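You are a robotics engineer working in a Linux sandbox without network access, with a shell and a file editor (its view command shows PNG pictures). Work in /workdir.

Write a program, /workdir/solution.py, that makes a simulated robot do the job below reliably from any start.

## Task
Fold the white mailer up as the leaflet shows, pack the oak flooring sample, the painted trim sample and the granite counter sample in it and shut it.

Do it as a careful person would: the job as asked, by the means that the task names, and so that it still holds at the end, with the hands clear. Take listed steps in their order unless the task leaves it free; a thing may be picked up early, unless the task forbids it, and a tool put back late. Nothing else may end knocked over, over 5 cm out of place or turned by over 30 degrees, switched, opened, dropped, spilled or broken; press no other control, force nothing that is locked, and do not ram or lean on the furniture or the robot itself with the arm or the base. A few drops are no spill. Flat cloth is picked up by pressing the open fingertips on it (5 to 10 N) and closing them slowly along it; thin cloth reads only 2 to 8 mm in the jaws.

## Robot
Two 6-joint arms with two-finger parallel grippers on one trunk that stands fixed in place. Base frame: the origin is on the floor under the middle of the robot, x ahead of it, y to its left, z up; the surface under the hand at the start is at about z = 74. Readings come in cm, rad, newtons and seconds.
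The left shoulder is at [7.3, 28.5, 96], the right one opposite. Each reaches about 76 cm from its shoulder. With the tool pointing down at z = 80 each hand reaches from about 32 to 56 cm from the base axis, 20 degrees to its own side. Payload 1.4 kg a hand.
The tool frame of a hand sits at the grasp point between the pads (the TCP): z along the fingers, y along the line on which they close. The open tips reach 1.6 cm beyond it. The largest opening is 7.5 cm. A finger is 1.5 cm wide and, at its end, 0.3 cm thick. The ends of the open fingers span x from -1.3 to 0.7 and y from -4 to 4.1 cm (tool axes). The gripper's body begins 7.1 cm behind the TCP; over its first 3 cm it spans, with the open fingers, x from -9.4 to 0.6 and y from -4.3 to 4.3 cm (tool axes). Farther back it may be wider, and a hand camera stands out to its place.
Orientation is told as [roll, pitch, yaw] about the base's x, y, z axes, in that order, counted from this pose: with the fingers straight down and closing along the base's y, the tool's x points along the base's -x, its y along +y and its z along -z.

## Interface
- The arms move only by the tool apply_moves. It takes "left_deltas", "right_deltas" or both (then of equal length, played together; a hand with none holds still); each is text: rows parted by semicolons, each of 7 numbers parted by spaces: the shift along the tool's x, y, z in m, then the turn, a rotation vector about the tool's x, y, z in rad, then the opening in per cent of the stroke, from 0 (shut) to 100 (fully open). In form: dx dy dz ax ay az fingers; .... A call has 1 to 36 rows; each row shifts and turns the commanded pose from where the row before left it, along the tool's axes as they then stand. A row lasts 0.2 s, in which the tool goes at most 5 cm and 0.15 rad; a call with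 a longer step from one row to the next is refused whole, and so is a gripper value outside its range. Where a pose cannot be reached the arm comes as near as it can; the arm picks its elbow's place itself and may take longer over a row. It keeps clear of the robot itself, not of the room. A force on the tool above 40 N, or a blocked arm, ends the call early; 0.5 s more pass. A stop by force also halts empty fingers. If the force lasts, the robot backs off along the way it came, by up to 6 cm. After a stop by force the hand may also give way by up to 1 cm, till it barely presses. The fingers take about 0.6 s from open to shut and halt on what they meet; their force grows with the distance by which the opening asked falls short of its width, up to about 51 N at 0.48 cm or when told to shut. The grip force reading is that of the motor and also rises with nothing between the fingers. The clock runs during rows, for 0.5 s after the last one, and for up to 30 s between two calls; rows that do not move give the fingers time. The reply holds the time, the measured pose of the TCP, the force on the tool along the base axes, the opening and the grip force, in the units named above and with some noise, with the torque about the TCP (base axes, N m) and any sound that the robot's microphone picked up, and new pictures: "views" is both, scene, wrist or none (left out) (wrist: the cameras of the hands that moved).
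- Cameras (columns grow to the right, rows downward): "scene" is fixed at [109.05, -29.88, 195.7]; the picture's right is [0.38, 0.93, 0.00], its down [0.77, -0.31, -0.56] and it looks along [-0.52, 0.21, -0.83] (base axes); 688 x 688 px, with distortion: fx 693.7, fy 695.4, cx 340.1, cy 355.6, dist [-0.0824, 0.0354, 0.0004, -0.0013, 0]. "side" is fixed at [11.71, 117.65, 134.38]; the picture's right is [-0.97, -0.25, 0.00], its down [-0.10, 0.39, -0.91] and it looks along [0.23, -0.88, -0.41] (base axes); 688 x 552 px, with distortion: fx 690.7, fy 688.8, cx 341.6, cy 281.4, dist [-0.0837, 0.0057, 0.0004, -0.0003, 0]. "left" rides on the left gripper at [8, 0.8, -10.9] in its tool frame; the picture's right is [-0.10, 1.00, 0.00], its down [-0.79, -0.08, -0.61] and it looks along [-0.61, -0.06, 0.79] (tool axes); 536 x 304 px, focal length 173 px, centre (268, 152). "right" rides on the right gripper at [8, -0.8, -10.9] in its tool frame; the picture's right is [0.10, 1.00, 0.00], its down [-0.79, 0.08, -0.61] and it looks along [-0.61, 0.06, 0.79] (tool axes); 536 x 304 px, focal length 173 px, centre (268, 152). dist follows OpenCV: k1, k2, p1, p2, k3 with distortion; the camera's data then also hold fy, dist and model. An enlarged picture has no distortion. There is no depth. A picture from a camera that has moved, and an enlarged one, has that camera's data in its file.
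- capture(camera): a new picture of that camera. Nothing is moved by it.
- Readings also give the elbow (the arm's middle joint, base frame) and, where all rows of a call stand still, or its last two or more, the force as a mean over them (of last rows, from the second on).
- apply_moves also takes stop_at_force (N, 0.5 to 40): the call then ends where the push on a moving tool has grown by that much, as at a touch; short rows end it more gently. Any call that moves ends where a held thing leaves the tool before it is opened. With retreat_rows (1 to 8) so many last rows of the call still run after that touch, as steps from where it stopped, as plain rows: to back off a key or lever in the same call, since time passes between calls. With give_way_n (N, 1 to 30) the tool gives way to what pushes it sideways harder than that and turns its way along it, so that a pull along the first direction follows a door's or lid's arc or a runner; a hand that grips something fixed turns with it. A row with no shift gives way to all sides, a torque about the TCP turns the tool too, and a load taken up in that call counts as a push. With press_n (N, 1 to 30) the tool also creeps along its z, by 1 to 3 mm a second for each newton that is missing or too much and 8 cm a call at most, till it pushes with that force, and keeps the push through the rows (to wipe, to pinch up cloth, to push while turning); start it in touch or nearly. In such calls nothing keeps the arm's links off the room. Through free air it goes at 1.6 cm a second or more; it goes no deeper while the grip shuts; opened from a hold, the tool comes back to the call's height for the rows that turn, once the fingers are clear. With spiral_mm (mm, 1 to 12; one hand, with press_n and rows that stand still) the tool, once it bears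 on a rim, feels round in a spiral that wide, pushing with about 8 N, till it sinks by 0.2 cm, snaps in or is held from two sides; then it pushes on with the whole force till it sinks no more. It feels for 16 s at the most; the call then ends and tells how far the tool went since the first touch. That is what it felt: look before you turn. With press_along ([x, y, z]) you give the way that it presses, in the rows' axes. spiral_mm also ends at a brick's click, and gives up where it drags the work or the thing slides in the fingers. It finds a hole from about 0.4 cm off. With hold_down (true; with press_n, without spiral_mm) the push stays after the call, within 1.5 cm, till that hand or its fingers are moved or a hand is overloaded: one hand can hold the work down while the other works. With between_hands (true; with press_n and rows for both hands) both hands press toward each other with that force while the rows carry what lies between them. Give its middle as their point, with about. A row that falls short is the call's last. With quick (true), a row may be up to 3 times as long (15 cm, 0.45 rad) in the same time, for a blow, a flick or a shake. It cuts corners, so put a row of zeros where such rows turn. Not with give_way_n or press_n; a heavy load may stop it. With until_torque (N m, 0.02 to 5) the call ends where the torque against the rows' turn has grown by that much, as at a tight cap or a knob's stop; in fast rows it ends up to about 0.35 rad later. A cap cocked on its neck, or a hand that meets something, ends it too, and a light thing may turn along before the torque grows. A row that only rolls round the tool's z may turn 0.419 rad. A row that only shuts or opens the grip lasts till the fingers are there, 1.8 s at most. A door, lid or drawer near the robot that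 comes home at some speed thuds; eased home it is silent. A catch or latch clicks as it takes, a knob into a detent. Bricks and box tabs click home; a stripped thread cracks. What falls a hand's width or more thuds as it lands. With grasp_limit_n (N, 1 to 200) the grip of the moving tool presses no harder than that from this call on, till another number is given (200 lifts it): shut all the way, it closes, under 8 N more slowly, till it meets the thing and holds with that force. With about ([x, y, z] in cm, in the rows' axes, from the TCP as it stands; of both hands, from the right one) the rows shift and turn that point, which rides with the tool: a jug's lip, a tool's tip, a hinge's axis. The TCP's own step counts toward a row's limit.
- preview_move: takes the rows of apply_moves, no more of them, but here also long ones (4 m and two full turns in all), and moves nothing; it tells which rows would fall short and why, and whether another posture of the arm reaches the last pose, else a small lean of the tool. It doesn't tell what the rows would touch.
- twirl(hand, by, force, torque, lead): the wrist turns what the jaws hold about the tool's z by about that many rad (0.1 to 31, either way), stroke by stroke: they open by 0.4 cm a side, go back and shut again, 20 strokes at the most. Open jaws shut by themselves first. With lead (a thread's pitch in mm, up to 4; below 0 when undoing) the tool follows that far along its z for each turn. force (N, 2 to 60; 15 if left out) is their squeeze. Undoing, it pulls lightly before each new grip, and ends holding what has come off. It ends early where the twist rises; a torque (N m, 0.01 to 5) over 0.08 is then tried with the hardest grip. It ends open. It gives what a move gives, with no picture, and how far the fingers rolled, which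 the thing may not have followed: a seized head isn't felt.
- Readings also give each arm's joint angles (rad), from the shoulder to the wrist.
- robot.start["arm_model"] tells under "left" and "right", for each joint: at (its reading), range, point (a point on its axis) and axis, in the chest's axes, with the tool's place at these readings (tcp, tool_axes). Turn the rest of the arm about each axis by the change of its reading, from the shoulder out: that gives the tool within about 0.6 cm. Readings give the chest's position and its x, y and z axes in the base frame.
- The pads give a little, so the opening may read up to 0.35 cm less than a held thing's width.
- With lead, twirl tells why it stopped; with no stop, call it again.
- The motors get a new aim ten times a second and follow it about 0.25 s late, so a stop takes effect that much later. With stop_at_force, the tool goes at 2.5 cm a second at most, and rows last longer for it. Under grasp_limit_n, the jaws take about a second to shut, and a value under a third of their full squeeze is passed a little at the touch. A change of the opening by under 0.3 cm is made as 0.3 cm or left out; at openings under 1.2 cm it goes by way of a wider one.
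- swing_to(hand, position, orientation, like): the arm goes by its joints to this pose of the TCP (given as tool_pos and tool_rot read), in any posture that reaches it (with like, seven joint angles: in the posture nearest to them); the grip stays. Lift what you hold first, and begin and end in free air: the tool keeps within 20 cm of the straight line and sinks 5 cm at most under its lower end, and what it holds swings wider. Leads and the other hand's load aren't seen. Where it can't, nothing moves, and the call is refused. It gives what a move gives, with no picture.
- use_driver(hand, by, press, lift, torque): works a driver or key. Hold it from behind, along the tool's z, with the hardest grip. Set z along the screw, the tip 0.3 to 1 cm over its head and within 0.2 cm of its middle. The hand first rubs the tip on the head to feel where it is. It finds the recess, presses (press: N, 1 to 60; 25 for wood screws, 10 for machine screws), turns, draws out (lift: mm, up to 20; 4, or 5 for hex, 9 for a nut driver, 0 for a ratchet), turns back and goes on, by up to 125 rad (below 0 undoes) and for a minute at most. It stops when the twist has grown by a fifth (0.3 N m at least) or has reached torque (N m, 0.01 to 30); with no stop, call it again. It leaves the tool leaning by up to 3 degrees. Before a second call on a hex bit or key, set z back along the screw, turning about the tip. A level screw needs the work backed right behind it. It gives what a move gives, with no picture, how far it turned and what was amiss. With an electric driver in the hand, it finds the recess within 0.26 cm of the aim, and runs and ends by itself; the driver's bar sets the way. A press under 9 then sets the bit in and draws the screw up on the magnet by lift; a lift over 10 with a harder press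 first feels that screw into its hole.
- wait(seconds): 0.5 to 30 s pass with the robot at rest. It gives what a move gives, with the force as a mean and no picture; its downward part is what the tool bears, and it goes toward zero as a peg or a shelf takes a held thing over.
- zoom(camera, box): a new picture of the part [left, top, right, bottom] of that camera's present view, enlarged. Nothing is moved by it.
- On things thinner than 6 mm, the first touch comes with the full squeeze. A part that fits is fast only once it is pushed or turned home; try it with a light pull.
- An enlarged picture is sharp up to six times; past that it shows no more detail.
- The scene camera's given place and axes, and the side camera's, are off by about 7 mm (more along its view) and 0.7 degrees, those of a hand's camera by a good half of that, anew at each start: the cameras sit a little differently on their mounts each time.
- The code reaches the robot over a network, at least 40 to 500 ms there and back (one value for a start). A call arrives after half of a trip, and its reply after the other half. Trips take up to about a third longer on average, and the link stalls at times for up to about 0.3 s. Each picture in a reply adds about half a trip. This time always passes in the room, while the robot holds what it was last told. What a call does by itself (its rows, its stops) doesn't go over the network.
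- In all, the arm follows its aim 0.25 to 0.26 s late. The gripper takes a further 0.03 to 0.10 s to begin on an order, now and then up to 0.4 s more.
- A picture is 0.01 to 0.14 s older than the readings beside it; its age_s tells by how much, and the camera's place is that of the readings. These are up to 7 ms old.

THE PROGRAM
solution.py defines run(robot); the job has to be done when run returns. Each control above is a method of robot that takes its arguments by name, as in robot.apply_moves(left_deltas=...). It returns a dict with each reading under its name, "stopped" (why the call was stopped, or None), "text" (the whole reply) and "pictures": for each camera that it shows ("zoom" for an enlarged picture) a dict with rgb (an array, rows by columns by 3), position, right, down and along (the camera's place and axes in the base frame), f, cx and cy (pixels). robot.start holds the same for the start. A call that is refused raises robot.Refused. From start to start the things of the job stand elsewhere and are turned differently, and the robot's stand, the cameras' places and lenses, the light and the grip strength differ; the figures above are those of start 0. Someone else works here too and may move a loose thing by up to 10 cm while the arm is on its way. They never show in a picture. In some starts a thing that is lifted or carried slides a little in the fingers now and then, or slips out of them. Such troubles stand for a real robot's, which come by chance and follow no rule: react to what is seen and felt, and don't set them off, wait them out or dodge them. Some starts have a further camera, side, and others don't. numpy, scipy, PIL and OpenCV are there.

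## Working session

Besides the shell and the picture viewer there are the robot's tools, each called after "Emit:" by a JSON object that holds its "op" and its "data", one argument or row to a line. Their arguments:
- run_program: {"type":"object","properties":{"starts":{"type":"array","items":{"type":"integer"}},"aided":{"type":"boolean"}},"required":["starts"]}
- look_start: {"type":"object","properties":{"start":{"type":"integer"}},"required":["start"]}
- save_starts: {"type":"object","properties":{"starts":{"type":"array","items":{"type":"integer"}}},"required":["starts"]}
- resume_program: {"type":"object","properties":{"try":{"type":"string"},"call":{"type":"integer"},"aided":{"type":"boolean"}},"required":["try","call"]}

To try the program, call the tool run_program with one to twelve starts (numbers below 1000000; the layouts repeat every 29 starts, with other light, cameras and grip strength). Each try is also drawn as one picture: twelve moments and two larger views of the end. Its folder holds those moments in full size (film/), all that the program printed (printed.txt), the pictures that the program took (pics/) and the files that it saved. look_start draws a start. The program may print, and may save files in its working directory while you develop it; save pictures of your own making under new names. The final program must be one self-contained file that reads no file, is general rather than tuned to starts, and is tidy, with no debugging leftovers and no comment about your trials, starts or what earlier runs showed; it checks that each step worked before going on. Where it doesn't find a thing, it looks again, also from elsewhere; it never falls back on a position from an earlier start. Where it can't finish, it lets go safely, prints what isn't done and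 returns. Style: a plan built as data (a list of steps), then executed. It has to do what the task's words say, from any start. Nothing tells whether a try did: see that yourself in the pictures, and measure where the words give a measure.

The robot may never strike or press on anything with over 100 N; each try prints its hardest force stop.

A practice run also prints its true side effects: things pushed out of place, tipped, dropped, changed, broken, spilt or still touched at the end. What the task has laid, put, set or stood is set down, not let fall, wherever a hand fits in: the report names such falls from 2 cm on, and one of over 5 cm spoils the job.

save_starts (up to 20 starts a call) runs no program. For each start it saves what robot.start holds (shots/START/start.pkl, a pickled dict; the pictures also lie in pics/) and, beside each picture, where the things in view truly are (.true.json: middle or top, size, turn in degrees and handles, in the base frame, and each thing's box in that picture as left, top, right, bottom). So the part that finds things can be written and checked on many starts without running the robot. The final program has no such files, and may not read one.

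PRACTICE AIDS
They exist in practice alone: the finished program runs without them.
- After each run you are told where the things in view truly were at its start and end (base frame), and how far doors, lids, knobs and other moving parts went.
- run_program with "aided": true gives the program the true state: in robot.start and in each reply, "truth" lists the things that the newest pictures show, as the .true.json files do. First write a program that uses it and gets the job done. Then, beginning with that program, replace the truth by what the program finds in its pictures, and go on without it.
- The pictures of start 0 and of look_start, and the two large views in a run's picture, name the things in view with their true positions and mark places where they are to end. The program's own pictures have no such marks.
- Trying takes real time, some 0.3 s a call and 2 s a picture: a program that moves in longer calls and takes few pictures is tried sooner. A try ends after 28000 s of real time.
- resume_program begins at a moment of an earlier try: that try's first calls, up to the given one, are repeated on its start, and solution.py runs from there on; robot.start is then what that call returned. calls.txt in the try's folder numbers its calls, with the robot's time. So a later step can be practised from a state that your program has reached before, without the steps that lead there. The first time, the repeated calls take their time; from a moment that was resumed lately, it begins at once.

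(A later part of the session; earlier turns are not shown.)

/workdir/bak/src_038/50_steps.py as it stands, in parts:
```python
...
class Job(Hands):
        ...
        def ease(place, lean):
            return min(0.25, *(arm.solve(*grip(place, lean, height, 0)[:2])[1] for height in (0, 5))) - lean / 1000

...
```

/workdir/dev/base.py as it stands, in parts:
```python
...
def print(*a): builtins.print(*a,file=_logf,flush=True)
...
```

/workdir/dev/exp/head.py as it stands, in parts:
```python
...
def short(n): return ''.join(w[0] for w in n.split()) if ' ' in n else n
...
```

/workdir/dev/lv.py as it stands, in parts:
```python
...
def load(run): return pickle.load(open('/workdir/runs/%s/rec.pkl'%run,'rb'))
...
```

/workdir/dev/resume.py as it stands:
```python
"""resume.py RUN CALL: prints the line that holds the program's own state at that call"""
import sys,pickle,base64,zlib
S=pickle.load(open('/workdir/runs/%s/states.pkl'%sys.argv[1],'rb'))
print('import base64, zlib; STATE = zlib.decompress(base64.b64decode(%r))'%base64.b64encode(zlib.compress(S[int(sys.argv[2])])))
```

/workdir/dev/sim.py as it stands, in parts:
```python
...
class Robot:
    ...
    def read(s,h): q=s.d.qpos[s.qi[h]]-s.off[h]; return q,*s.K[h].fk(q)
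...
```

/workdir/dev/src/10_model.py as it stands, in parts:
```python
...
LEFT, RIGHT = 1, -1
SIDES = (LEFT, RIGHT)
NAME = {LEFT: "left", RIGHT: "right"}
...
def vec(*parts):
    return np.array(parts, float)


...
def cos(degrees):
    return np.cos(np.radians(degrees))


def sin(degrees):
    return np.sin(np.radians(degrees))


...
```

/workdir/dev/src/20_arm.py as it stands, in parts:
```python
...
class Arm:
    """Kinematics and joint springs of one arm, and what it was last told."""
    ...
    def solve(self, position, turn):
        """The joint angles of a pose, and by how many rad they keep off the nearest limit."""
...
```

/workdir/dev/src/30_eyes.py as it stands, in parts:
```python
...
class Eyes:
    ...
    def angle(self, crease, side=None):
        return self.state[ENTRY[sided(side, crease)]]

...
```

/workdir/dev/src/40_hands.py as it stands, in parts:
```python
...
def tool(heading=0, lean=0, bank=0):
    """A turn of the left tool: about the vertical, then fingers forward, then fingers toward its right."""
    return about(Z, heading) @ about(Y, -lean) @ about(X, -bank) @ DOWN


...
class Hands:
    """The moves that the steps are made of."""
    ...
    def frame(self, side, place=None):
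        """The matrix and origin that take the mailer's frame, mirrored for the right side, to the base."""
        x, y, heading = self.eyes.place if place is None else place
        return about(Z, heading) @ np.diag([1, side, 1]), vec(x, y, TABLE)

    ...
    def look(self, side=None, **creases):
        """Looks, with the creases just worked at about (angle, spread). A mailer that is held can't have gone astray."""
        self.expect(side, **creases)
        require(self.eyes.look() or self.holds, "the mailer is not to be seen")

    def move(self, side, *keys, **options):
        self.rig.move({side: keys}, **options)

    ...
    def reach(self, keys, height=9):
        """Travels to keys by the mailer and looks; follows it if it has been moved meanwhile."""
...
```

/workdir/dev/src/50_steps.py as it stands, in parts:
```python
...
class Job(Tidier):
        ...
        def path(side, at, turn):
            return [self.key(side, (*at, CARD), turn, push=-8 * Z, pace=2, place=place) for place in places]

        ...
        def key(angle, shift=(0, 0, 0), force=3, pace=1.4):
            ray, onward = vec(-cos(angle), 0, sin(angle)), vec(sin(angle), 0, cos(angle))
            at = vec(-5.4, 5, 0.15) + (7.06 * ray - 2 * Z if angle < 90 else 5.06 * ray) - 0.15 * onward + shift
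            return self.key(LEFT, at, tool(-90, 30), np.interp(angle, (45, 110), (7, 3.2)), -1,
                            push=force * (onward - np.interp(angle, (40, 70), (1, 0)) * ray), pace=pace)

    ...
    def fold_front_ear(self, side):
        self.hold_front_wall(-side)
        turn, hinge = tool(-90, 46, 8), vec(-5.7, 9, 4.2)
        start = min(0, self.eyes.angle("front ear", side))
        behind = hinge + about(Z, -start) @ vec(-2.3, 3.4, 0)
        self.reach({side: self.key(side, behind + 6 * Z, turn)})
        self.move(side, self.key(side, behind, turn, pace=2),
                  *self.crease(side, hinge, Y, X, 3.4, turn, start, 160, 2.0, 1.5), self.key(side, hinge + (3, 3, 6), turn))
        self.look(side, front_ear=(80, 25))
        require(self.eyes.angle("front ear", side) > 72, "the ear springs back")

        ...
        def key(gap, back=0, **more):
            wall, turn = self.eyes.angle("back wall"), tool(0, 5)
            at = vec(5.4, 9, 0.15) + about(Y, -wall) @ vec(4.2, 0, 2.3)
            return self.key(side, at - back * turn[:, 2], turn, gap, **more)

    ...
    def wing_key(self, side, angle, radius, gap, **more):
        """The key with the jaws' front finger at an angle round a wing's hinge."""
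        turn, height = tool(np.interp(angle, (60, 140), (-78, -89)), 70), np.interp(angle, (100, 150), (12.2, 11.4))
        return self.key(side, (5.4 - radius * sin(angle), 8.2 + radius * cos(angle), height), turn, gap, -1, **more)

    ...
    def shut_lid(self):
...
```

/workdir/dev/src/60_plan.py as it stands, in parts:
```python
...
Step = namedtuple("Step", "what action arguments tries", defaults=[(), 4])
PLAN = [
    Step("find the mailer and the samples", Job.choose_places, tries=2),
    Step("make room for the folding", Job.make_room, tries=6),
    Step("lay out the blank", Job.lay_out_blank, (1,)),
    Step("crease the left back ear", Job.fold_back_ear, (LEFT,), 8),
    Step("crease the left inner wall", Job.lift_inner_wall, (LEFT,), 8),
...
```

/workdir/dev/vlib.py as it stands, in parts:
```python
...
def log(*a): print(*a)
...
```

```bash
cd /workdir/dev; cat seat2.py | head -30; python3 seat2.py 040_start17 | tail -30;  python3 seat2.py 040_start22 | tail -22; python3 seat2.py 040_start12 | tail -50
```

```text
from lv import *
import glob
def show(run, which=None):
    rec,looks=load(run)
    k=0
    for i,L in enumerate(looks[:-1]):
        if L['tag']=='lock_side' and rec[L['call']+1][1].get('grasp_limit_n')==60:
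            k+=1
            if which and k not in which: continue
            n=L['call']; h='left' if 'left_deltas' in rec[n+1][1] else 'right'; side=1 if h=='left' else -1
            print(run,h,'call',n,'offset',np.round(L['state'][ERRORS[side]],1))
            for m in range(n,looks[i+1]['call']-2):
                r=rec[m][2]
                if 'left_tool_pos' not in r: continue
                P,A=truth_at(rec,m)
                T={t['name'].replace('white mailer ',''):t.get('now') for t in r.get('truth') or []}
                a=Arm(side,r); a.offset=np.radians(L['state'][ERRORS[side]]); p,R=a.pose(); B=about(Z,P[2]); M=np.diag([1,side,1])
                tip=M@B.T@(p+R@FINGERTIP-vec(*P[:2],74)); palm=M@B.T@(p+R@vec(0.6,0,-5.6)-vec(*P[:2],74))
                y=M@B.T@R[:,1]*side
                print('  %d t%.1f out %.0f top %.0f in %.0f fw %.0f bw %.0f fe %.0f be %.0f | tip %s palm %s roll %.0f gap %.2f gf %.0f F %s %s'%(m,r['t'],T.get(h+' outer wall',0),T.get(h+' wall top',0),T.get(h+' inner wall',0),T.get('front wall',0),T.get('back wall',0),T.get(h+' front ear',0),T.get(h+' back ear',0),np.round(tip,1),np.round(palm,1),np.degrees(np.arcsin(y[2])),a.gap,r[h+'_gripper_force'],np.round(M@B.T@a.force),r.get('heard') or ''))
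if __name__=='__main__': show(sys.argv[1],[int(x) for x in sys.argv[2:]])
040_start17 left call 169 offset [-1.4 -1.   1.  -0.9 -0.3  2.9]
  170 t238.8 out 89 top 98 in 64 fw 0 bw 90 fe 89 be 90 | tip [1.8 8.  2.7] palm [-3.6  8.1  7.5] roll -1 gap 2.59 gf 2 F [ 1. -1.  4.] 
  171 t241.0 out 90 top 75 in 105 fw 0 bw 91 fe 90 be 90 | tip [1.8 8.5 2.7] palm [-3.6  8.6  7.5] roll 0 gap 0.89 gf 45 F [3. 0. 4.] 
  172 t243.9 out 90 top 84 in 96 fw 0 bw 91 fe 90 be 90 | tip [1.6 8.8 2.1] palm [-3.8  8.9  6.9] roll 1 gap 0.93 gf 5 F [ 1. -1. 19.] click, click
  173 t247.3 out 90 top 90 in 90 fw 0 bw 91 fe 90 be 90 | tip [1.7 8.7 2.1] palm [-3.7  8.8  6.9] roll 0 gap 0.89 gf 27 F [-1.  0. 11.] 
040_start17 right call 193 offset [-1.6 -0.4  1.2  2.  -0.4 -2.3]
  194 t273.2 out 90 top 28 in 133 fw 0 bw 89 fe 90 be 90 | tip [1.3 9.2 2.5] palm [-4.1  9.1  7.4] roll -1 gap 2.63 gf 2 F [-1. -1. 10.] 
  195 t275.8 out 90 top 57 in 122 fw 0 bw 89 fe 90 be 90 | tip [1.2 9.8 2.3] palm [-4.1  9.6  7.2] roll 0 gap 0.81 gf 49 F [-1.  1.  6.] 
  196 t278.7 out 90 top 61 in 119 fw 0 bw 89 fe 90 be 90 | tip [ 1.  10.   1.9] palm [-4.4  9.8  6.8] roll 0 gap 0.89 gf 9 F [-1. -1. 24.] 
  197 t280.1 out 90 top 71 in 105 fw 0 bw 89 fe 90 be 90 | tip [1.1 9.7 1.9] palm [-4.3  9.6  6.8] roll -0 gap 1.41 gf 0 F [-2. -1. 24.] 
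  198 t282.2 out 90 top 71 in 105 fw 0 bw 89 fe 90 be 90 | tip [1.4 9.3 2.2] palm [-4.1  9.2  7. ] roll -1 gap 2.37 gf 0 F [-3. -2. 13.] 
  199 t284.2 out 90 top 69 in 111 fw 0 bw 89 fe 90 be 90 | tip [1.3 9.9 2.1] palm [-4.1  9.8  6.9] roll -0 gap 0.85 gf 54 F [-3. -0. 16.] 
  200 t286.9 out 90 top 70 in 110 fw 0 bw 89 fe 90 be 90 | tip [1.2 9.9 1.9] palm [-4.2  9.8  6.8] roll 0 gap 0.93 gf 7 F [-2. -0. 23.] 
  201 t288.6 out 90 top 69 in 110 fw 0 bw 89 fe 90 be 90 | tip [1.2 9.7 1.9] palm [-4.2  9.6  6.8] roll -0 gap 1.44 gf 1 F [-4.  0. 24.] 
  202 t290.6 out 90 top 69 in 109 fw 0 bw 89 fe 90 be 90 | tip [1.4 9.3 2.3] palm [-4.   9.2  7.1] roll -1 gap 2.41 gf 0 F [-1.  0.  6.] 
  203 t292.9 out 90 top 73 in 107 fw 0 bw 89 fe 90 be 90 | tip [ 1.6 10.   2.4] palm [-3.9  9.8  7.2] roll 0 gap 0.85 gf 54 F [-2.  3.  1.] 
  204 t295.9 out 90 top 80 in 100 fw 0 bw 89 fe 90 be 90 | tip [ 1.1 10.   1.8] palm [-4.3  9.9  6.6] roll 0 gap 0.93 gf 9 F [-1. -1. 22.] click, click
  205 t299.2 out 90 top 83 in 97 fw 0 bw 89 fe 90 be 90 | tip [1.3 9.8 2. ] palm [-4.1  9.7  6.8] roll -0 gap 0.89 gf 31 F [-2.  3. 13.] 
  200 t283.5 out 90 top 70 in 105 fw 0 bw 90 fe 90 be 90 | tip [1.8 9.  2.4] palm [-3.6  9.1  7.1] roll -1 gap 2.37 gf 0 F [-1.  0.  7.] 
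  201 t285.5 out 90 top 69 in 111 fw 0 bw 90 fe 90 be 90 | tip [1.7 9.7 2.2] palm [-3.7  9.7  7.1] roll 1 gap 0.85 gf 51 F [-0. -0. 14.] 
  202 t288.2 out 90 top 76 in 104 fw 0 bw 90 fe 90 be 90 | tip [1.6 9.8 2. ] palm [-3.7  9.7  6.9] roll 1 gap 0.92 gf 4 F [-0. -0. 20.] 
  203 t289.8 out 90 top 90 in 90 fw 0 bw 90 fe 90 be 90 | tip [1.7 9.7 1.9] palm [-3.7  9.6  6.7] roll 1 gap 1.43 gf 0 F [-1.  0. 20.] click, click
  204 t292.9 out 90 top 91 in 90 fw 0 bw 90 fe 90 be 90 | tip [1.7 9.8 2. ] palm [-3.6  9.7  6.8] roll 1 gap 0.90 gf 23 F [-1. -0. 11.] 
040_start22 right call 224 offset [-0.8 -0.5  0.7  1.5 -1.2  1.2]
  225 t318.7 out 90 top 29 in 132 fw 0 bw 89 fe 90 be 90 | tip [1.6 8.3 2.6] palm [-3.8  8.3  7.4] roll -1 gap 2.58 gf 1 F [-3. -1. 13.] 
  226 t321.3 out 90 top 58 in 122 fw 0 bw 89 fe 90 be 90 | tip [1.6 9.  2.5] palm [-3.8  8.8  7.3] roll 0 gap 0.83 gf 41 F [-0.  1.  4.] 
  227 t324.2 out 90 top 63 in 117 fw 0 bw 89 fe 90 be 90 | tip [1.2 8.9 2.1] palm [-4.1  8.8  7. ] roll 0 gap 0.90 gf 8 F [-3.  0. 25.] 
  228 t325.8 out 90 top 71 in 104 fw 0 bw 89 fe 90 be 90 | tip [1.3 8.7 2.1] palm [-4.   8.6  6.9] roll -0 gap 1.43 gf 2 F [-2.  0. 25.] 
  229 t327.9 out 90 top 71 in 104 fw 0 bw 89 fe 90 be 90 | tip [1.6 8.3 2.4] palm [-3.8  8.3  7.2] roll -1 gap 2.42 gf 0 F [-3.  1. 11.] 
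  230 t329.9 out 90 top 69 in 111 fw 0 bw 89 fe 90 be 90 | tip [1.5 9.  2.3] palm [-3.9  8.9  7.1] roll 0 gap 0.85 gf 51 F [-2.  1. 14.] 
  231 t332.6 out 90 top 71 in 109 fw 0 bw 89 fe 90 be 90 | tip [1.4 9.  2.1] palm [-4.   8.9  7. ] roll 0 gap 0.92 gf 7 F [-0. -1. 21.] 
  232 t334.3 out 90 top 69 in 110 fw 0 bw 89 fe 90 be 90 | tip [1.4 8.8 2.1] palm [-4.   8.7  7. ] roll -0 gap 1.43 gf 0 F [-2.  0. 23.] 
  233 t336.3 out 90 top 69 in 109 fw 0 bw 89 fe 90 be 90 | tip [1.7 8.4 2.4] palm [-3.8  8.4  7.1] roll -1 gap 2.42 gf 0 F [-1. -1.  8.] 
  234 t338.6 out 90 top 69 in 111 fw 0 bw 89 fe 90 be 90 | tip [1.8 9.  2.5] palm [-3.7  8.9  7.3] roll 0 gap 0.85 gf 51 F [-2.  1.  1.] 
  235 t341.6 out 90 top 71 in 110 fw 0 bw 89 fe 90 be 90 | tip [1.4 8.9 2.1] palm [-4.   8.8  6.9] roll 0 gap 0.90 gf 11 F [-0. -0. 20.] 
  236 t343.3 out 90 top 69 in 110 fw 0 bw 89 fe 90 be 90 | tip [1.4 8.8 2.1] palm [-3.9  8.7  6.9] roll -0 gap 1.40 gf 0 F [-1. -1. 22.] 
  237 t345.4 out 90 top 69 in 109 fw 0 bw 89 fe 90 be 90 | tip [1.7 8.3 2.4] palm [-3.7  8.4  7.2] roll -1 gap 2.39 gf 0 F [ 2. -3.  7.] 
  238 t347.7 out 90 top 75 in 105 fw 0 bw 89 fe 90 be 90 | tip [1.5 8.9 2.1] palm [-3.9  8.8  7. ] roll 0 gap 0.85 gf 51 F [-1. -0. 20.] 
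  239 t350.1 out 90 top 80 in 100 fw 0 bw 89 fe 90 be 90 | tip [1.4 8.9 2.1] palm [-4.   8.8  6.9] roll 0 gap 0.94 gf 5 F [-1.  1. 20.] click, click
  240 t353.4 out 90 top 84 in 97 fw 0 bw 89 fe 90 be 90 | tip [1.6 8.9 2.1] palm [-3.8  8.9  6.9] roll 0 gap 0.90 gf 24 F [-2.  2. 12.] 
040_start12 left call 190 offset [ 0.2 -0.5  0.8  1.4  0.6 -0.1]
  191 t265.9 out 90 top 29 in 132 fw 0 bw 90 fe 90 be 90 | tip [1.2 8.4 2.7] palm [-4.1  8.4  7.5] roll -1 gap 2.58 gf 1 F [-3. -2. 13.] 
  192 t268.3 out 90 top 57 in 122 fw 0 bw 90 fe 90 be 90 | tip [1.2 9.1 2.5] palm [-4.2  9.   7.4] roll 0 gap 0.82 gf 52 F [ 1. -1.  3.] 
  193 t271.2 out 90 top 62 in 118 fw 0 bw 90 fe 90 be 90 | tip [0.8 9.1 2.1] palm [-4.5  9.1  7. ] roll 0 gap 0.89 gf 6 F [-1. -1. 21.] 
  194 t272.8 out 90 top 71 in 104 fw 0 bw 90 fe 90 be 90 | tip [0.9 8.9 2.1] palm [-4.5  8.9  7. ] roll 0 gap 1.44 gf 2 F [-2.  0. 22.] 
  195 t274.9 out 89 top 71 in 94 fw 0 bw 90 fe 90 be 90 | tip [1.2 8.5 2.4] palm [-4.2  8.5  7.2] roll -1 gap 2.43 gf 0 F [-0.  2.  4.] 
  196 t276.9 out 90 top 68 in 112 fw 0 bw 90 fe 90 be 90 | tip [1.1 9.1 2.3] palm [-4.3  9.1  7.1] roll 0 gap 0.84 gf 59 F [-2.  0. 12.] 
  197 t279.6 out 90 top 71 in 109 fw 0 bw 90 fe 90 be 90 | tip [1.  9.1 2.1] palm [-4.4  9.1  7. ] roll 0 gap 0.91 gf 6 F [-0. -1. 20.] 
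  198 t281.0 out 90 top 69 in 110 fw 0 bw 90 fe 90 be 90 | tip [0.9 8.9 2.2] palm [-4.4  8.9  7. ] roll -1 gap 1.43 gf 0 F [-2.  0. 22.] 
  199 t283.1 out 89 top 70 in 96 fw 0 bw 90 fe 90 be 90 | tip [1.1 8.6 2.4] palm [-4.3  8.6  7.2] roll -1 gap 2.41 gf 0 F [-1.  0. 10.] 
  200 t285.4 out 90 top 69 in 112 fw 0 bw 90 fe 90 be 90 | tip [1.1 9.1 2.5] palm [-4.2  9.1  7.3] roll 0 gap 0.84 gf 59 F [-2. -0.  0.] 
  201 t288.4 out 90 top 69 in 111 fw 0 bw 90 fe 90 be 90 | tip [0.8 9.2 2.1] palm [-4.5  9.2  7. ] roll 0 gap 0.89 gf 10 F [ 0. -2. 21.] 
  202 t290.1 out 90 top 69 in 110 fw 0 bw 90 fe 90 be 90 | tip [0.9 8.9 2.1] palm [-4.4  9.   7. ] roll -0 gap 1.41 gf 1 F [-2. -1. 23.] 
  203 t292.1 out 90 top 69 in 109 fw 0 bw 90 fe 90 be 90 | tip [1.3 8.4 2.4] palm [-4.1  8.5  7.2] roll -1 gap 2.39 gf 0 F [-2. -3.  7.] 
  204 t294.3 out 90 top 70 in 111 fw 0 bw 90 fe 90 be 90 | tip [0.9 9.1 2.2] palm [-4.5  9.1  7. ] roll 0 gap 0.84 gf 59 F [ 0. -3. 18.] 
  205 t296.8 out 90 top 70 in 110 fw 0 bw 90 fe 90 be 90 | tip [1.  9.2 2.2] palm [-4.4  9.2  7. ] roll -0 gap 0.91 gf 7 F [-0. -2. 21.] 
  206 t298.4 out 90 top 69 in 110 fw 0 bw 90 fe 90 be 90 | tip [1.  9.  2.1] palm [-4.4  9.   7. ] roll -1 gap 1.43 gf 0 F [-2. -1. 23.] 
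  207 t300.4 out 90 top 69 in 109 fw 0 bw 90 fe 90 be 90 | tip [1.1 8.6 2.4] palm [-4.3  8.8  7.2] roll -1 gap 2.39 gf 0 F [0. 0. 4.] 
  208 t302.7 out 90 top 69 in 111 fw 0 bw 90 fe 90 be 90 | tip [1.1 9.1 2.4] palm [-4.3  9.2  7.2] roll -0 gap 0.84 gf 59 F [-1. -0.  7.] 
  209 t305.3 out 90 top 72 in 109 fw 0 bw 90 fe 90 be 90 | tip [0.9 9.1 2.1] palm [-4.5  9.1  7. ] roll -0 gap 0.91 gf 6 F [-1. -1. 20.] 
  210 t307.0 out 90 top 70 in 109 fw 0 bw 90 fe 90 be 90 | tip [0.9 9.  2.2] palm [-4.5  9.   7. ] roll -0 gap 1.43 gf 0 F [-2. -1. 23.] 
  211 t309.0 out 90 top 69 in 109 fw 0 bw 90 fe 90 be 90 | tip [1.1 8.6 2.4] palm [-4.3  8.7  7.3] roll -1 gap 2.39 gf 0 F [-1.  1.  4.] 
  212 t311.3 out 90 top 68 in 112 fw 0 bw 90 fe 90 be 90 | tip [1.  9.1 2.3] palm [-4.4  9.1  7.1] roll -0 gap 0.86 gf 60 F [-1. -0. 16.] 
  213 t313.8 out 90 top 69 in 111 fw 0 bw 90 fe 90 be 90 | tip [0.8 9.1 2.1] palm [-4.5  9.2  7. ] roll -0 gap 0.89 gf 15 F [ 0. -2. 20.] 
  214 t315.4 out 89 top 75 in 96 fw 0 bw 90 fe 90 be 90 | tip [0.8 8.8 2.1] palm [-4.5  8.9  7. ] roll -1 gap 1.67 gf 12 F [ 0.  0. 20.] 
  215 t317.4 out 89 top 75 in 96 fw 0 bw 90 fe 89 be 90 | tip [1.1 8.6 2.4] palm [-4.2  8.7  7.2] roll -1 gap 2.36 gf 0 F [ 1. -2.  3.] 
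  216 t319.7 out 52 top 43 in 70 fw 0 bw 0 fe 89 be 89 | tip [-1.9  8.7 10.4] palm [-7.3  8.8 15.1] roll -2 gap 4.86 gf 0 F [ 1. -1. -3.] 
040_start12 left call 232 offset [ 0.3 -0.4  0.9  1.2  0.7 -0. ]
  233 t336.9 out 89 top 66 in 102 fw 0 bw 90 fe 89 be 89 | tip [0.6 8.8 2.3] palm [-4.7  8.8  7.2] roll -0 gap 2.56 gf 0 F [-3. -2.  7.] 
  234 t339.2 out 90 top 69 in 111 fw 0 bw 90 fe 90 be 90 | tip [0.6 9.2 2.3] palm [-4.6  9.   7.2] roll 1 gap 0.84 gf 59 F [-3.  2.  6.] 
  235 t342.0 out 90 top 73 in 107 fw 0 bw 90 fe 90 be 90 | tip [0.3 9.2 1.9] palm [-4.9  9.1  6.9] roll 1 gap 0.91 gf 7 F [-2. -2. 23.] 
  236 t343.7 out 90 top 90 in 91 fw 0 bw 90 fe 90 be 90 | tip [0.4 9.  1.8] palm [-4.9  9.   6.8] roll -0 gap 1.41 gf 0 F [-1. -1. 22.] click, click
  237 t346.9 out 90 top 90 in 90 fw 0 bw 90 fe 90 be 90 | tip [0.6 9.2 1.9] palm [-4.7  9.1  6.9] roll 0 gap 0.87 gf 35 F [-2.  1. 16.] 
040_start12 right call 257 offset [-0.7 -0.4  1.1  2.  -0.2  0.8]
  258 t372.6 out 90 top 99 in 61 fw 0 bw 90 fe 90 be 90 | tip [1.3 8.8 3.1] palm [-4.2  8.7  7.8] roll -1 gap 2.49 gf 3 F [-3.  3.  7.] 
  259 t374.8 out 89 top 93 in 70 fw 0 bw 90 fe 89 be 89 | tip [1.3 8.8 3.1] palm [-4.2  8.8  7.8] roll -2 gap 2.11 gf 55 F [-4.  7.  9.] 
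  260 t377.7 out 89 top 92 in 72 fw 0 bw 90 fe 89 be 89 | tip [1.1 8.8 2.1] palm [-4.4  8.8  6.8] roll -1 gap 2.39 gf 6 F [-1. -0. 13.] 
  261 t379.1 out 89 top 92 in 72 fw 0 bw 90 fe 89 be 89 | tip [1.1 8.8 2.1] palm [-4.4  8.8  6.8] roll -1 gap 2.39 gf 6 F [ 0. -1. 14.] 
  262 t381.1 out 89 top 94 in 69 fw 0 bw 90 fe 89 be 89 | tip [1.2 8.7 2.2] palm [-4.2  8.7  6.9] roll -2 gap 2.51 gf 7 F [ 1. -2.  4.] 
  263 t383.2 out 90 top 81 in 87 fw 0 bw 90 fe 90 be 90 | tip [1.1 8.8 2.1] palm [-4.4  8.7  6.9] roll -1 gap 2.05 gf 53 F [-1.  3. 12.] 
  264 t385.8 out 89 top 83 in 85 fw 0 bw 90 fe 90 be 89 | tip [0.9 8.9 1.9] palm [-4.5  8.9  6.7] roll -1 gap 2.11 gf 7 F [ 0.  1. 17.] 
  265 t387.3 out 89 top 83 in 85 fw 0 bw 90 fe 89 be 89 | tip [0.9 8.9 1.9] palm [-4.5  8.9  6.7] roll -1 gap 2.11 gf 7 F [ 0.  1. 18.] 
  266 t389.3 out 89 top 83 in 84 fw 0 bw 90 fe 89 be 89 | tip [1.1 9.  2.2] palm [-4.3  8.9  7. ] roll -1 gap 2.41 gf 1 F [ 1. -0.  2.] 
  267 t391.6 out 90 top 70 in 110 fw 0 bw 90 fe 90 be 90 | tip [1.1 9.4 2.4] palm [-4.3  9.2  7.2] roll 1 gap 0.86 gf 59 F [-0.  1. -1.] 
  268 t394.6 out 90 top 82 in 99 fw 0 bw 90 fe 90 be 90 | tip [0.8 9.4 1.9] palm [-4.6  9.3  6.7] roll 0 gap 0.93 gf 11 F [ 1. -1. 18.] click, click
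  269 t397.8 out 90 top 88 in 92 fw 0 bw 90 fe 90 be 90 | tip [0.9 9.3 2. ] palm [-4.5  9.1  6.8] roll 0 gap 0.89 gf 33 F [ 3. -1. 10.] 
```

```bash
cd /workdir/dev; python3 - <<'E'
from lv import *
rec,looks=load('040_start17')
seen=set()
for _,_,r in rec[::-1]:
    for t in r.get('truth') or []:
        if t['name'] not in seen:
            seen.add(t['name']); print({k:v for k,v in t.items() if k not in('boxes','box','pixels')})
E
```

```text
{'name': 'white mailer', 'centre': [39.2, 0.7, 74.1], 'size': [18.6, 10.8, 0.3], 'yaw': -94.0, 'tilt': 0, 'foot_top_z': [74.0, 74.3]}
{'name': 'oak flooring sample', 'centre': [39.8, 0.8, 75.1], 'size': [10.0, 5.4, 1.6], 'yaw': -92.0, 'tilt': 0, 'foot_top_z': [74.3, 75.9]}
{'name': 'white mailer inside', 'top': [39.6, 0.7, 74.3], 'size': [14.2, 8.1], 'yaw': -94.0}
{'name': 'painted trim sample', 'centre': [39.4, 0.7, 76.7], 'size': [9.0, 5.4, 1.6], 'yaw': 86.0, 'tilt': 0, 'foot_top_z': [75.9, 77.5]}
{'name': 'granite counter sample', 'centre': [39.4, 0.8, 78.3], 'size': [7.6, 5.0, 1.6], 'yaw': 89.0, 'tilt': 0, 'foot_top_z': [77.5, 79.1]}
{'name': 'white mailer right wall top', 'centre': [38.5, -8.3, 81.3], 'moves': 'turns', 'axis': [-1.0, 0.07, 0.0], 'pivot': [38.5, -8.6, 81.3], 'now': 81.7, 'shut_open': [90.0, 0.0]}
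{'name': 'white mailer right front ear', 'centre': [35.5, -8.0, 77.6], 'handles': [[37.3, -8.2, 77.2]], 'moves': 'turns', 'axis': [-0.01, 0.0, 1.0], 'pivot': [33.1, -7.9, 77.8], 'now': 89.5, 'shut_open': [90.0, 0.0]}
{'name': 'white mailer right outer wall', 'centre': [38.5, -8.6, 77.7], 'moves': 'turns', 'axis': [-1.0, 0.07, 0.0], 'pivot': [38.5, -8.6, 74.1], 'now': 89.7, 'shut_open': [90.0, 0.0]}
{'name': 'white mailer left wall top', 'centre': [39.8, 9.7, 81.3], 'moves': 'turns', 'axis': [1.0, -0.07, 0.0], 'pivot': [39.8, 10.1, 81.2], 'now': 90.2, 'shut_open': [90.0, 0.0]}
{'name': 'white mailer left front ear', 'centre': [36.8, 9.9, 77.6], 'handles': [[38.6, 9.8, 77.2]], 'moves': 'turns', 'axis': [0.01, 0.0, -1.0], 'pivot': [34.4, 10.1, 77.8], 'now': 89.5, 'shut_open': [90.0, 0.0]}
{'name': 'white mailer right inner wall', 'centre': [38.6, -7.9, 77.9], 'handles': [[38.6, -7.8, 75.1]], 'moves': 'turns', 'axis': [-1.0, 0.07, 0.0], 'pivot': [38.6, -7.9, 81.4], 'now': 97.7, 'shut_open': [90.0, 0.0]}
{'name': 'white mailer left outer wall', 'centre': [39.8, 10.1, 77.7], 'moves': 'turns', 'axis': [1.0, -0.07, 0.0], 'pivot': [39.8, 10.0, 74.1], 'now': 89.6, 'shut_open': [90.0, 0.0]}
{'name': 'white mailer right back ear', 'centre': [41.5, -8.5, 77.5], 'handles': [[39.7, -8.3, 77.1]], 'moves': 'turns', 'axis': [0.02, 0.0, -1.0], 'pivot': [43.9, -8.6, 77.8], 'now': 89.5, 'shut_open': [90.0, 0.0]}
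{'name': 'white mailer right lid wing', 'centre': [38.8, -6.9, 78.5], 'handles': [[38.0, -6.2, 75.7]], 'moves': 'turns', 'axis': [1.0, -0.07, 0.04], 'pivot': [38.8, -7.5, 81.0], 'now': 103.2, 'shut_open': [90.0, 0.0]}
{'name': 'white mailer left inner wall', 'centre': [39.8, 9.4, 77.8], 'handles': [[39.8, 9.3, 75.0]], 'moves': 'turns', 'axis': [1.0, -0.07, 0.0], 'pivot': [39.8, 9.4, 81.3], 'now': 89.2, 'shut_open': [90.0, 0.0]}
{'name': 'white mailer left lid wing', 'centre': [39.9, 8.5, 78.4], 'handles': [[39.0, 8.1, 75.7]], 'moves': 'turns', 'axis': [-1.0, 0.07, -0.04], 'pivot': [39.9, 8.9, 81.0], 'now': 99.5, 'shut_open': [90.0, 0.0]}
{'name': 'white mailer lid', 'centre': [39.2, 0.7, 81.0], 'moves': 'turns', 'axis': [-0.07, -1.0, 0.0], 'pivot': [44.4, 0.4, 81.2], 'now': 91.5, 'shut_open': [90.0, 0.0]}
{'name': 'white mailer left back ear', 'centre': [42.7, 9.5, 77.5], 'handles': [[40.9, 9.7, 77.1]], 'moves': 'turns', 'axis': [-0.02, 0.0, 1.0], 'pivot': [45.1, 9.3, 77.8], 'now': 89.5, 'shut_open': [90.0, 0.0]}
{'name': 'white mailer front wall', 'centre': [33.7, 1.1, 77.7], 'moves': 'turns', 'axis': [0.07, 1.0, 0.0], 'pivot': [33.8, 1.1, 74.1], 'now': 89.3, 'shut_open': [90.0, 0.0]}
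{'name': 'white mailer tuck flap', 'centre': [34.0, 1.1, 77.6], 'handles': [[34.1, 1.1, 75.2]], 'moves': 'turns', 'axis': [-0.07, -1.0, 0.0], 'pivot': [34.0, 1.1, 80.8], 'now': 88.2, 'shut_open': [90.0, 0.0]}
{'name': 'white mailer back wall', 'centre': [44.5, 0.4, 77.7], 'moves': 'turns', 'axis': [-0.07, -1.0, 0.0], 'pivot': [44.6, 0.4, 74.1], 'now': 91.1, 'shut_open': [90.0, 0.0]}
{'name': 'football rod leaflet', 'centre': [85.1, -19.0, 87.3], 'size': [42.0, 19.3, 26.5], 'yaw': 90.0, 'tilt': 0, 'foot_top_z': [74.0, 100.5]}
```

View /workdir/runs/040_start17/film.png

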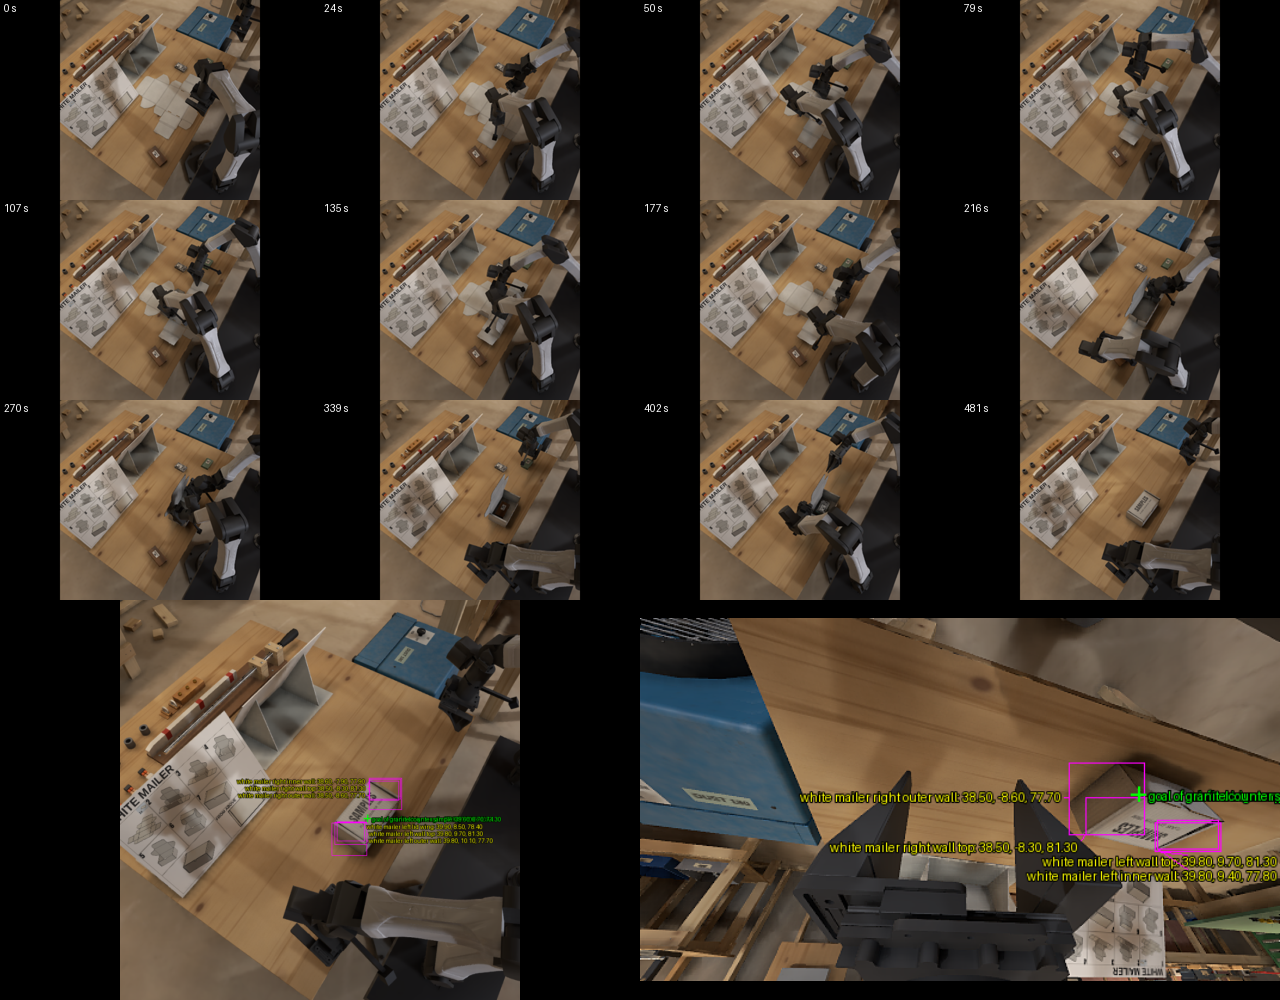

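```bash
cd /workdir/dev; cat build.sh exp/head.py; grep "^==" ../runs/040_start17/log.txt;  grep "^== roll" ../runs/040_start{12,22,11,13}/log.txt; grep -h -i "refus" ../runs/03*/log.txt ../runs/03*/printed.txt | cut -c1-330 | head
```

```text
#!/bin/bash
# usage: build.sh final | build.sh ['python lines appended to the dev build']
cd /workdir/dev
if [ "$1" = final ]; then cat src/*.py > ../solution.py; else (cat src/*.py exp/head.py; [ -n "$RES" ] && python3 resume.py ${RES/:/ }; echo "$1") > ../solution.py; fi
python3 -m py_compile ../solution.py && wc -l ../solution.py


# ================================================================ development only
import pickle, traceback, time, os
np.set_printoptions(suppress=True, precision=1, linewidth=250)
def log(*a):
    open('log.txt', 'a').write(' '.join(str(x) for x in a) + '\n')
def short(n): return ''.join(w[0] for w in n.split()) if ' ' in n else n
class Tap:
    """Records every call."""
    def __init__(s, robot): s.r = robot; s.start = robot.start; s.Refused = robot.Refused; s.n = 0; s.rec = []; s.T = {}; s.looks = []; s.t = 0; s.pics = 0; s.keep('start', {}, robot.start)
    def keep(s, name, kw, r):
        s.rec.append((name, kw, {k: v for k, v in r.items() if k != 'pictures'})); s.t = r.get('t', s.t)
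        for t in r.get('truth') or []: s.T[t['name'].replace('white mailer ', '').replace('lid wing', 'wing').replace('tuck flap', 'tuck')] = (s.n, t)
    def dump(s): pickle.dump((s.rec, s.looks), open('rec.pkl', 'wb'))
    def __getattr__(s, name):
        f = getattr(s.r, name)
        def call(**kw):
            r = f(**kw); s.n += 1; s.keep(name, kw, r)
            extra = [l for l in r['text'].split('\n') if not l.startswith(('t:', 'left_', 'right_', 'chest', 'truth', 'stops so far')) and 'pics/' not in l and 'joints allow' not in l and l.strip()]
            if extra and name not in ('zoom', 'capture'): log('     call', s.n, '|'.join(extra)[:200])
            return r
        return call
import sys
def caller():
    f = sys._getframe(2); names = []
    while f:
        if isinstance(f.f_locals.get('self'), Hands) and f.f_code.co_name not in ('look', '<genexpr>'): names.append(f.f_code.co_name)
        f = f.f_back
    return '<'.join(names[:2])
_accept, _update, _find, _perform, _run, _back = Eyes.accept, Eyes.update, Eyes.find, perform, run, Job.back_off
shown = {}
def accept(self, fit): self.last = fit; return _accept(self, fit)
def update(self, *a):
    R = self.rig.robot; prior = self.state.copy(), self.covariance.copy(); t0 = time.process_time(); ok = _update(self, *a); f = self.last; out = []
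    for c in CREASES:
        v = f.state[ENTRY[c]]; n, t = R.T.get(c, (-9, {})); t = t.get('now') if n > R.n - 4 else None
        if abs(v - shown.get(c, 0)) > 6 or t is not None and abs(v - t) > 7 and abs(t - shown.get(c + 't', 0)) > 5: shown[c] = v; shown[c + 't'] = t or 0; out.append('%s=%.0f%s' % (short(c), v, '' if t is None else '(%.0f)' % t))
    b = R.T.get('white mailer', (0, None))[1]; d = f.state[PLACE] - vec(*b['centre'][:2], wrapped(b['yaw'] + 90)) if b else 0
    log('  L%d c%d t%.0f %s' % (len(R.looks), R.n, R.t, caller()), 'q%.2f%s' % (f.share, '' if ok else ' LOST'), f.state[PLACE], 'd', d, *out, *(['tilt %.0f' % b['tilt']] if b and (b.get('tilt') or 0) > 3 else []), *(['cpu %.1f' % (time.process_time() - t0)] if time.process_time() - t0 > 2.5 else []))
    R.looks.append(dict(call=R.n, tag=caller(), prior=prior, state=f.state.copy(), args=a, arms={s: (m.joints.copy(), m.gap) for s, m in self.rig.arms.items()}, views=[(cv2.imencode('.jpg', v.rgb, [1, 97, cv2.IMWRITE_JPEG_SAMPLING_FACTOR, cv2.IMWRITE_JPEG_SAMPLING_FACTOR_444])[1], v.f, v.centre, v.position, v.axes, v.part, v.errors) for v in self.views]))
    return ok
def find(self, name, *a):
    ok = _find(self, name, *a); t = self.rig.robot.T.get(name, (0, None))[1]; p = self.samples.get(name, np.zeros(3))
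    log('     find', name[:5], p if ok else 'NONE', *(['d', vec(*(p[:2] - t['centre'][:2]), wrapped(p[2] - t['yaw'], 180))] if t else [])); return ok
def snapshot(job):
    E = job.eyes
    return dict(arms={s: {**m.__dict__, 'key': tuple(m.key)} for s, m in job.arms.items()}, eyes={k: v for k, v in E.__dict__.items() if k not in ('rig', 'views', 'tables', 'last', 'scene')},
                scene={**E.scene, 'rgb': E.scene['rgb'].shape}, job={k: v for k, v in job.__dict__.items() if k not in ('rig', 'arms', 'eyes', 'way_back')}, shown=dict(shown))
states = {}
def perform(job, step, troubles):
    R = job.rig.robot
    def action(job, *a):
        log('==', step.what, *(['attempt', job.attempt] if job.attempt else []), 'call', R.n, 't%.0f' % R.t)
        if step in PLAN: states[R.n] = pickle.dumps({**snapshot(job), 'step': step.what}); pickle.dump(states, open('states.pkl', 'wb'))
        try: step.action(job, *a)
        except troubles as e:
            tb = traceback.extract_tb(e.__traceback__)
            log('  TROUBLE', e, '@', '>'.join(f.name for f in tb[1:] if f.name != 'require'), 'call', R.n, *['| %s tip %s gap %.2f F %s' % (NAME[s][0], job.tip(s), m.gap, m.force) for s, m in job.arms.items()]); raise
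        finally: R.dump()
        if step.action is Job.choose_places: log('     work', job.work, 'bench', job.bench)
    if STOP and step.what.startswith(STOP): raise KeyboardInterrupt
    return _perform(job, step._replace(action=action, tries=min(step.tries, TRIES)), troubles)
Eyes.accept, Eyes.update, Eyes.find = accept, update, find
STATE, STOP, TRIES = None, None, 9
def run(robot):
    R = Tap(robot)
    try:
        if STATE is None: return _run(R)
        S = pickle.loads(STATE); job = Job.__new__(Job); job.rig = Rig(R); job.arms = job.rig.arms; job.eyes = E = Eyes.__new__(Eyes); job.way_back = []
        job.__dict__.update(S['job']); E.__dict__.update(S['eyes'], rig=job.rig, views=[], tables=[], scene={**S['scene'], 'rgb': np.zeros(S['scene']['rgb'], np.uint8)}); shown.update(S['shown'])
        for s, a in S['arms'].items(): job.arms[s].__dict__.update({**a, 'key': Key(*a['key'])})
        for step in PLAN[[p.what for p in PLAN].index(S['step']):]:
            if perform(job, step, (Trouble, robot.Refused)): return log('GAVE UP')
    except KeyboardInterrupt: log('STOP')
    except Exception: log(traceback.format_exc())
    finally: R.dump(); log('END t%.0f calls %d' % (R.t, R.n))
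== find the mailer and the samples call 0 t0
== make room for the folding call 8 t7
== lay out the blank call 8 t7
== crease the left back ear call 24 t24
== crease the left inner wall call 42 t50
== crease the right back ear call 51 t62
== crease the right inner wall call 69 t88
== stand the front wall up call 78 t101
== fold the right front ear in call 105 t148
== fold the left front ear in call 114 t165
== raise the back wall call 128 t185
== roll the left side over and lock it call 153 t216
== roll the right side over and lock it call 176 t247
== stand the box free call 208 t299
== pack the oak flooring sample call 213 t305
== pack the painted trim sample call 229 t331
== pack the granite counter sample call 246 t364
== fold the tuck call 262 t392
== fold the wings call 296 t436
== shut the lid call 311 t454
../runs/040_start12/log.txt:== roll the left side over and lock it call 174 t244
../runs/040_start12/log.txt:== roll the left side over and lock it attempt 1 call 219 t320
../runs/040_start12/log.txt:== roll the right side over and lock it call 240 t347
../runs/040_start22/log.txt:== roll the left side over and lock it call 179 t252
../runs/040_start22/log.txt:== roll the right side over and lock it call 207 t293
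../runs/040_start11/log.txt:== roll the left side over and lock it call 169 t237
../runs/040_start11/log.txt:== roll the right side over and lock it call 196 t275
../runs/040_start13/log.txt:== roll the left side over and lock it call 173 t226
../runs/040_start13/log.txt:== roll the right side over and lock it call 205 t274
```

```bash
cd /workdir/dev
python3 - <<'E'
import re
p='src/50_steps.py'; s=open(p).read()
s=s.replace('start = min(0, self.eyes.angle("front ear", side))','start = min(-42, self.eyes.angle("front ear", side))')
open(p,'w').write(s)
E
cat > exp/w1.py <<'E'
def tr(job,*names):
    R=job.rig.robot; return ' '.join('%s=%s@%d'%(short(n),R.T[n][1].get('now'),R.n-R.T[n][0]) for n in names if n in R.T)
def hook(self, side, angle, radius=6.05, **more):
    turn = tool(np.clip(angle - 100, -65, 0), 70)
    at = vec(5.4 - radius * sin(angle), 8.2 + radius * cos(angle), 12.8) - 0.7 * vec(cos(angle), sin(angle), 0)
    return self.key(side, at + 1.7 * turn[:, 2], turn, **more)
def exp(self):
    for side in (RIGHT, LEFT):
        own = NAME[side] + ' wing'
        self.reach({side: hook(self, side, 112, 11), -side: self.wing_key(-side, 90, 4, 6)._replace(position=self.wing_key(-side, 30, 12, 6).position)}, 15)
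        log('start', tr(self, own, 'lid', 'tuck'), self.ease(side, hook(self, side, 112, 11), hook(self, side, 112), hook(self, side, 30)))
        back = self.key(-side, (5.6, 6.5, 14), tool(-80, 70), 7.5, 1, pace=1.5)
        self.move(-side, back._replace(position=back.position + self.frame(-side)[0] @ vec(0.6, 6, 0)), back._replace(position=back.position + self.frame(-side)[0] @ vec(0.6, 0, 0)), back)
        self.move(side, hook(self, side, 112, pace=1.5))
        log('in', tr(self, own, NAME[-side] + ' wing', 'lid', 'tuck'))
        for goal in (75, 60, 45, 30, 15):
            self.move(side, *(hook(self, side, a, pace=1.5, push=2 * vec(cos(a), sin(a), 0)) for a in np.linspace(100, goal, 5)), *[hook(self, side, goal, push=2 * vec(cos(goal), sin(goal), 0))] * 3)
            a = tr(self, own, 'lid'); f = self.arms[side].force
            self.move(side, *(hook(self, side, a, pace=2) for a in np.linspace(goal, 112, 4)))
            log('  goal', goal, a, f, '->', tr(self, own, 'lid'), self.rig.robot.T['white mailer'][1]['centre'])
        self.move(side, hook(self, side, 112, 11))
        self.move(-side, back._replace(position=back.position + self.frame(-side)[0] @ vec(0.6, 9, 0)))
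        self.look()
    self.shut_lid()
PLAN[-1] = Step("shut the lid", exp, tries=1)
E
RES=040_start17:311 ./build.sh "$(cat exp/w1.py)"; python3 - <<'E'
import sys; sys.path.insert(0,'/workdir')
from vlib import *
# reach check of the hook keys
for side in SIDES:
    a=Arm.__new__(Arm); a.side,a.base=side,vec(6,30*side,96)
    H=Hands.__new__(Hands); H.arms={side:a}; H.eyes=type('E',(),dict(place=vec(38.5,0,-4)))
    exec(open('/workdir/dev/exp/w1.py').read().split('def exp')[0])
    for ang,r in ((112,11),(112,6),(90,6),(60,6),(30,6),(15,6)):
        k=hook(H,side,ang,r); print(side,ang,r,round(H.ease(side,k),1),np.round(a.solve(k.position,k.turn)[0],2))
E
```

```text
1929 ../solution.py
1 112 11 -0.8 [-1.06  0.25  2.53 -0.63 -0.9  -0.48]
1 112 6 0.8 [-0.9   0.31  2.49 -0.73 -0.76 -0.36]
1 90 6 0.7 [-0.79  0.23  2.66 -0.91 -0.51 -0.21]
1 60 6 2.5 [-0.4   0.19  2.74 -0.98  0.35  0.13]
1 30 6 5.0 [-0.13  0.29  2.45 -0.52  0.97  0.56]
1 15 6 4.7 [-0.11  0.32  2.39 -0.47  0.99  0.59]
-1 112 11 -1.0 [ 1.11  0.3   2.4  -0.36  1.05  0.7 ]
-1 112 6 0.6 [ 0.95  0.32  2.42 -0.56  0.93  0.51]
-1 90 6 0.3 [ 0.88  0.23  2.62 -0.81  0.72  0.32]
-1 60 6 1.5 [ 0.5   0.14  2.81 -1.03 -0.12 -0.04]
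-1 30 6 3.6 [ 0.17  0.21  2.63 -0.74 -0.82 -0.4 ]
-1 15 6 4.1 [ 0.13  0.24  2.57 -0.69 -0.85 -0.43]
```

```bash
cd /workdir/dev; sed -i 's/112, 11)/112, 9.3)/g' exp/w1.py; RES=040_start17:311 ./build.sh "$(cat exp/w1.py)"
```

```text
1929 ../solution.py
```

Emit:
{"op": "resume_program", "data": {
  "try": "040_start17",
  "call": 311,
  "aided": true
}}

```text
start 17: the program ran to its end; ended at 572 s after 81 calls; force stops 0; side effects: sample box lid is still touched; picture: runs/041_start17/film.png
truly, at the start (base frame, cm): white mailer middle [42.9, -3.2, 74.1], turned -88.0 degrees; oak flooring sample middle [37.0, 31.7, 74.8], turned -17.0 degrees; white mailer inside top [43.3, -3.2, 74.3], turned -88.0 degrees; painted trim sample middle [42.6, -41.2, 74.8], turned -92.0 degrees; granite counter sample middle [56.5, -27.8, 74.8], turned -4.0 degrees; white mailer left front ear middle [33.6, 7.8, 74.1], turned to -0.0 degrees (shut 90.0, open 0.0); white mailer front wall middle [34.0, -3.6, 74.1], turned to 0.0 degrees (shut 90.0, open 0.0); white mailer left outer wall middle [42.3, 9.7, 74.1], turned to -0.0 degrees (shut 90.0, open 0.0); white mailer left wall top middle [42.1, 13.6, 74.1], turned to 0.0 degrees (shut 90.0, open 0.0); white mailer left inner wall middle [42.0, 17.4, 74.1], turned to 0.0 degrees (shut 90.0, open 0.0); white mailer right front ear middle [34.6, -15.0, 74.1], turned to -0.0 degrees (shut 90.0, open 0.0); white mailer left back ear middle [51.2, 8.6, 74.1], turned to 0.0 degrees (shut 90.0, open 0.0); white mailer back wall middle [51.8, -2.8, 74.1], turned to -0.0 degrees (shut 90.0, open 0.0); white mailer right outer wall middle [43.4, -16.1, 74.1], turned to -0.0 degrees (shut 90.0, open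 0.0); white mailer right wall top middle [43.6, -20.0, 74.1], turned to 0.0 degrees (shut 90.0, open 0.0); white mailer right back ear middle [52.2, -14.2, 74.1], turned to 0.0 degrees (shut 90.0, open 0.0)
truly, at the end (base frame, cm): white mailer middle [31.9, -1.5, 74.3], turned -63.0 degrees; oak flooring sample middle [32.3, -1.3, 75.3], turned -62.0 degrees; white mailer inside top [32.2, -1.3, 74.5], turned -63.0 degrees; painted trim sample middle [32.4, -1.5, 76.9], turned 116.0 degrees; granite counter sample middle [32.3, -1.5, 78.5], turned 119.0 degrees; white mailer left lid wing middle [28.5, 8.2, 85.8], turned to 39.2 degrees (shut 90.0, open 0.0); white mailer left wall top middle [27.5, 6.4, 81.4], turned to 91.5 degrees (shut 90.0, open 0.0); white mailer tuck flap middle [31.2, -1.9, 88.6], turned to 125.1 degrees (shut 90.0, open 0.0); white mailer lid middle [34.5, -0.1, 86.5], turned to 19.5 degrees (shut 90.0, open 0.0); white mailer left inner wall middle [27.8, 6.1, 77.9], turned to 88.0 degrees (shut 90.0, open 0.0); white mailer left outer wall middle [27.4, 6.7, 77.9], turned to 89.6 degrees (shut 90.0, open 0.0); white mailer left back ear middle [30.2, 7.8, 77.8], turned to 89.5 degrees (shut 90.0, open 0.0); white mailer left front ear middle [24.9, 5.0, 77.7], turned to 89.5 degrees (shut 90.0, open 0.0); white mailer back wall middle [36.5, 0.9, 78.1], turned to 91.1 degrees (shut 90.0, open 0.0); white mailer front wall middle [26.9, -4.1, 77.7], turned to 89.5 degrees (shut 90.0, open 0.0); white mailer right lid wing middle [37.6, -9.8, 85.7], turned to 46.5 degrees (shut 90.0, open 0.0)
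truly, parts that move: white mailer left front ear turns from 90 (shut) to 0 (open) degrees: -0 at the start, -71.2 to 90 on the way, 89.5 at the end; white mailer front wall turns from 90 (shut) to 0 (open) degrees: 0 at the start, 0 to 159.1 on the way, 89.5 at the end; white mailer left outer wall turns from 90 (shut) to 0 (open) degrees: -0 at the start, -0 to 90.3 on the way, 89.6 at the end; white mailer left wall top turns from 90 (shut) to 0 (open) degrees: 0 at the start, 0 to 97.8 on the way, 91.5 at the end; white mailer left inner wall turns from 90 (shut) to 0 (open) degrees: 0 at the start, 0 to 104.9 on the way, 88 at the end; white mailer right front ear turns from 90 (shut) to 0 (open) degrees: -0 at the start, -71.2 to 90.1 on the way, 89.5 at the end; white mailer left back ear turns from 90 (shut) to 0 (open) degrees: 0 at the start, 0 to 91.6 on the way, 89.5 at the end; white mailer back wall turns from 90 (shut) to 0 (open) degrees: -0 at the start, -0.1 to 91.1 on the way, 91.1 at the end
```

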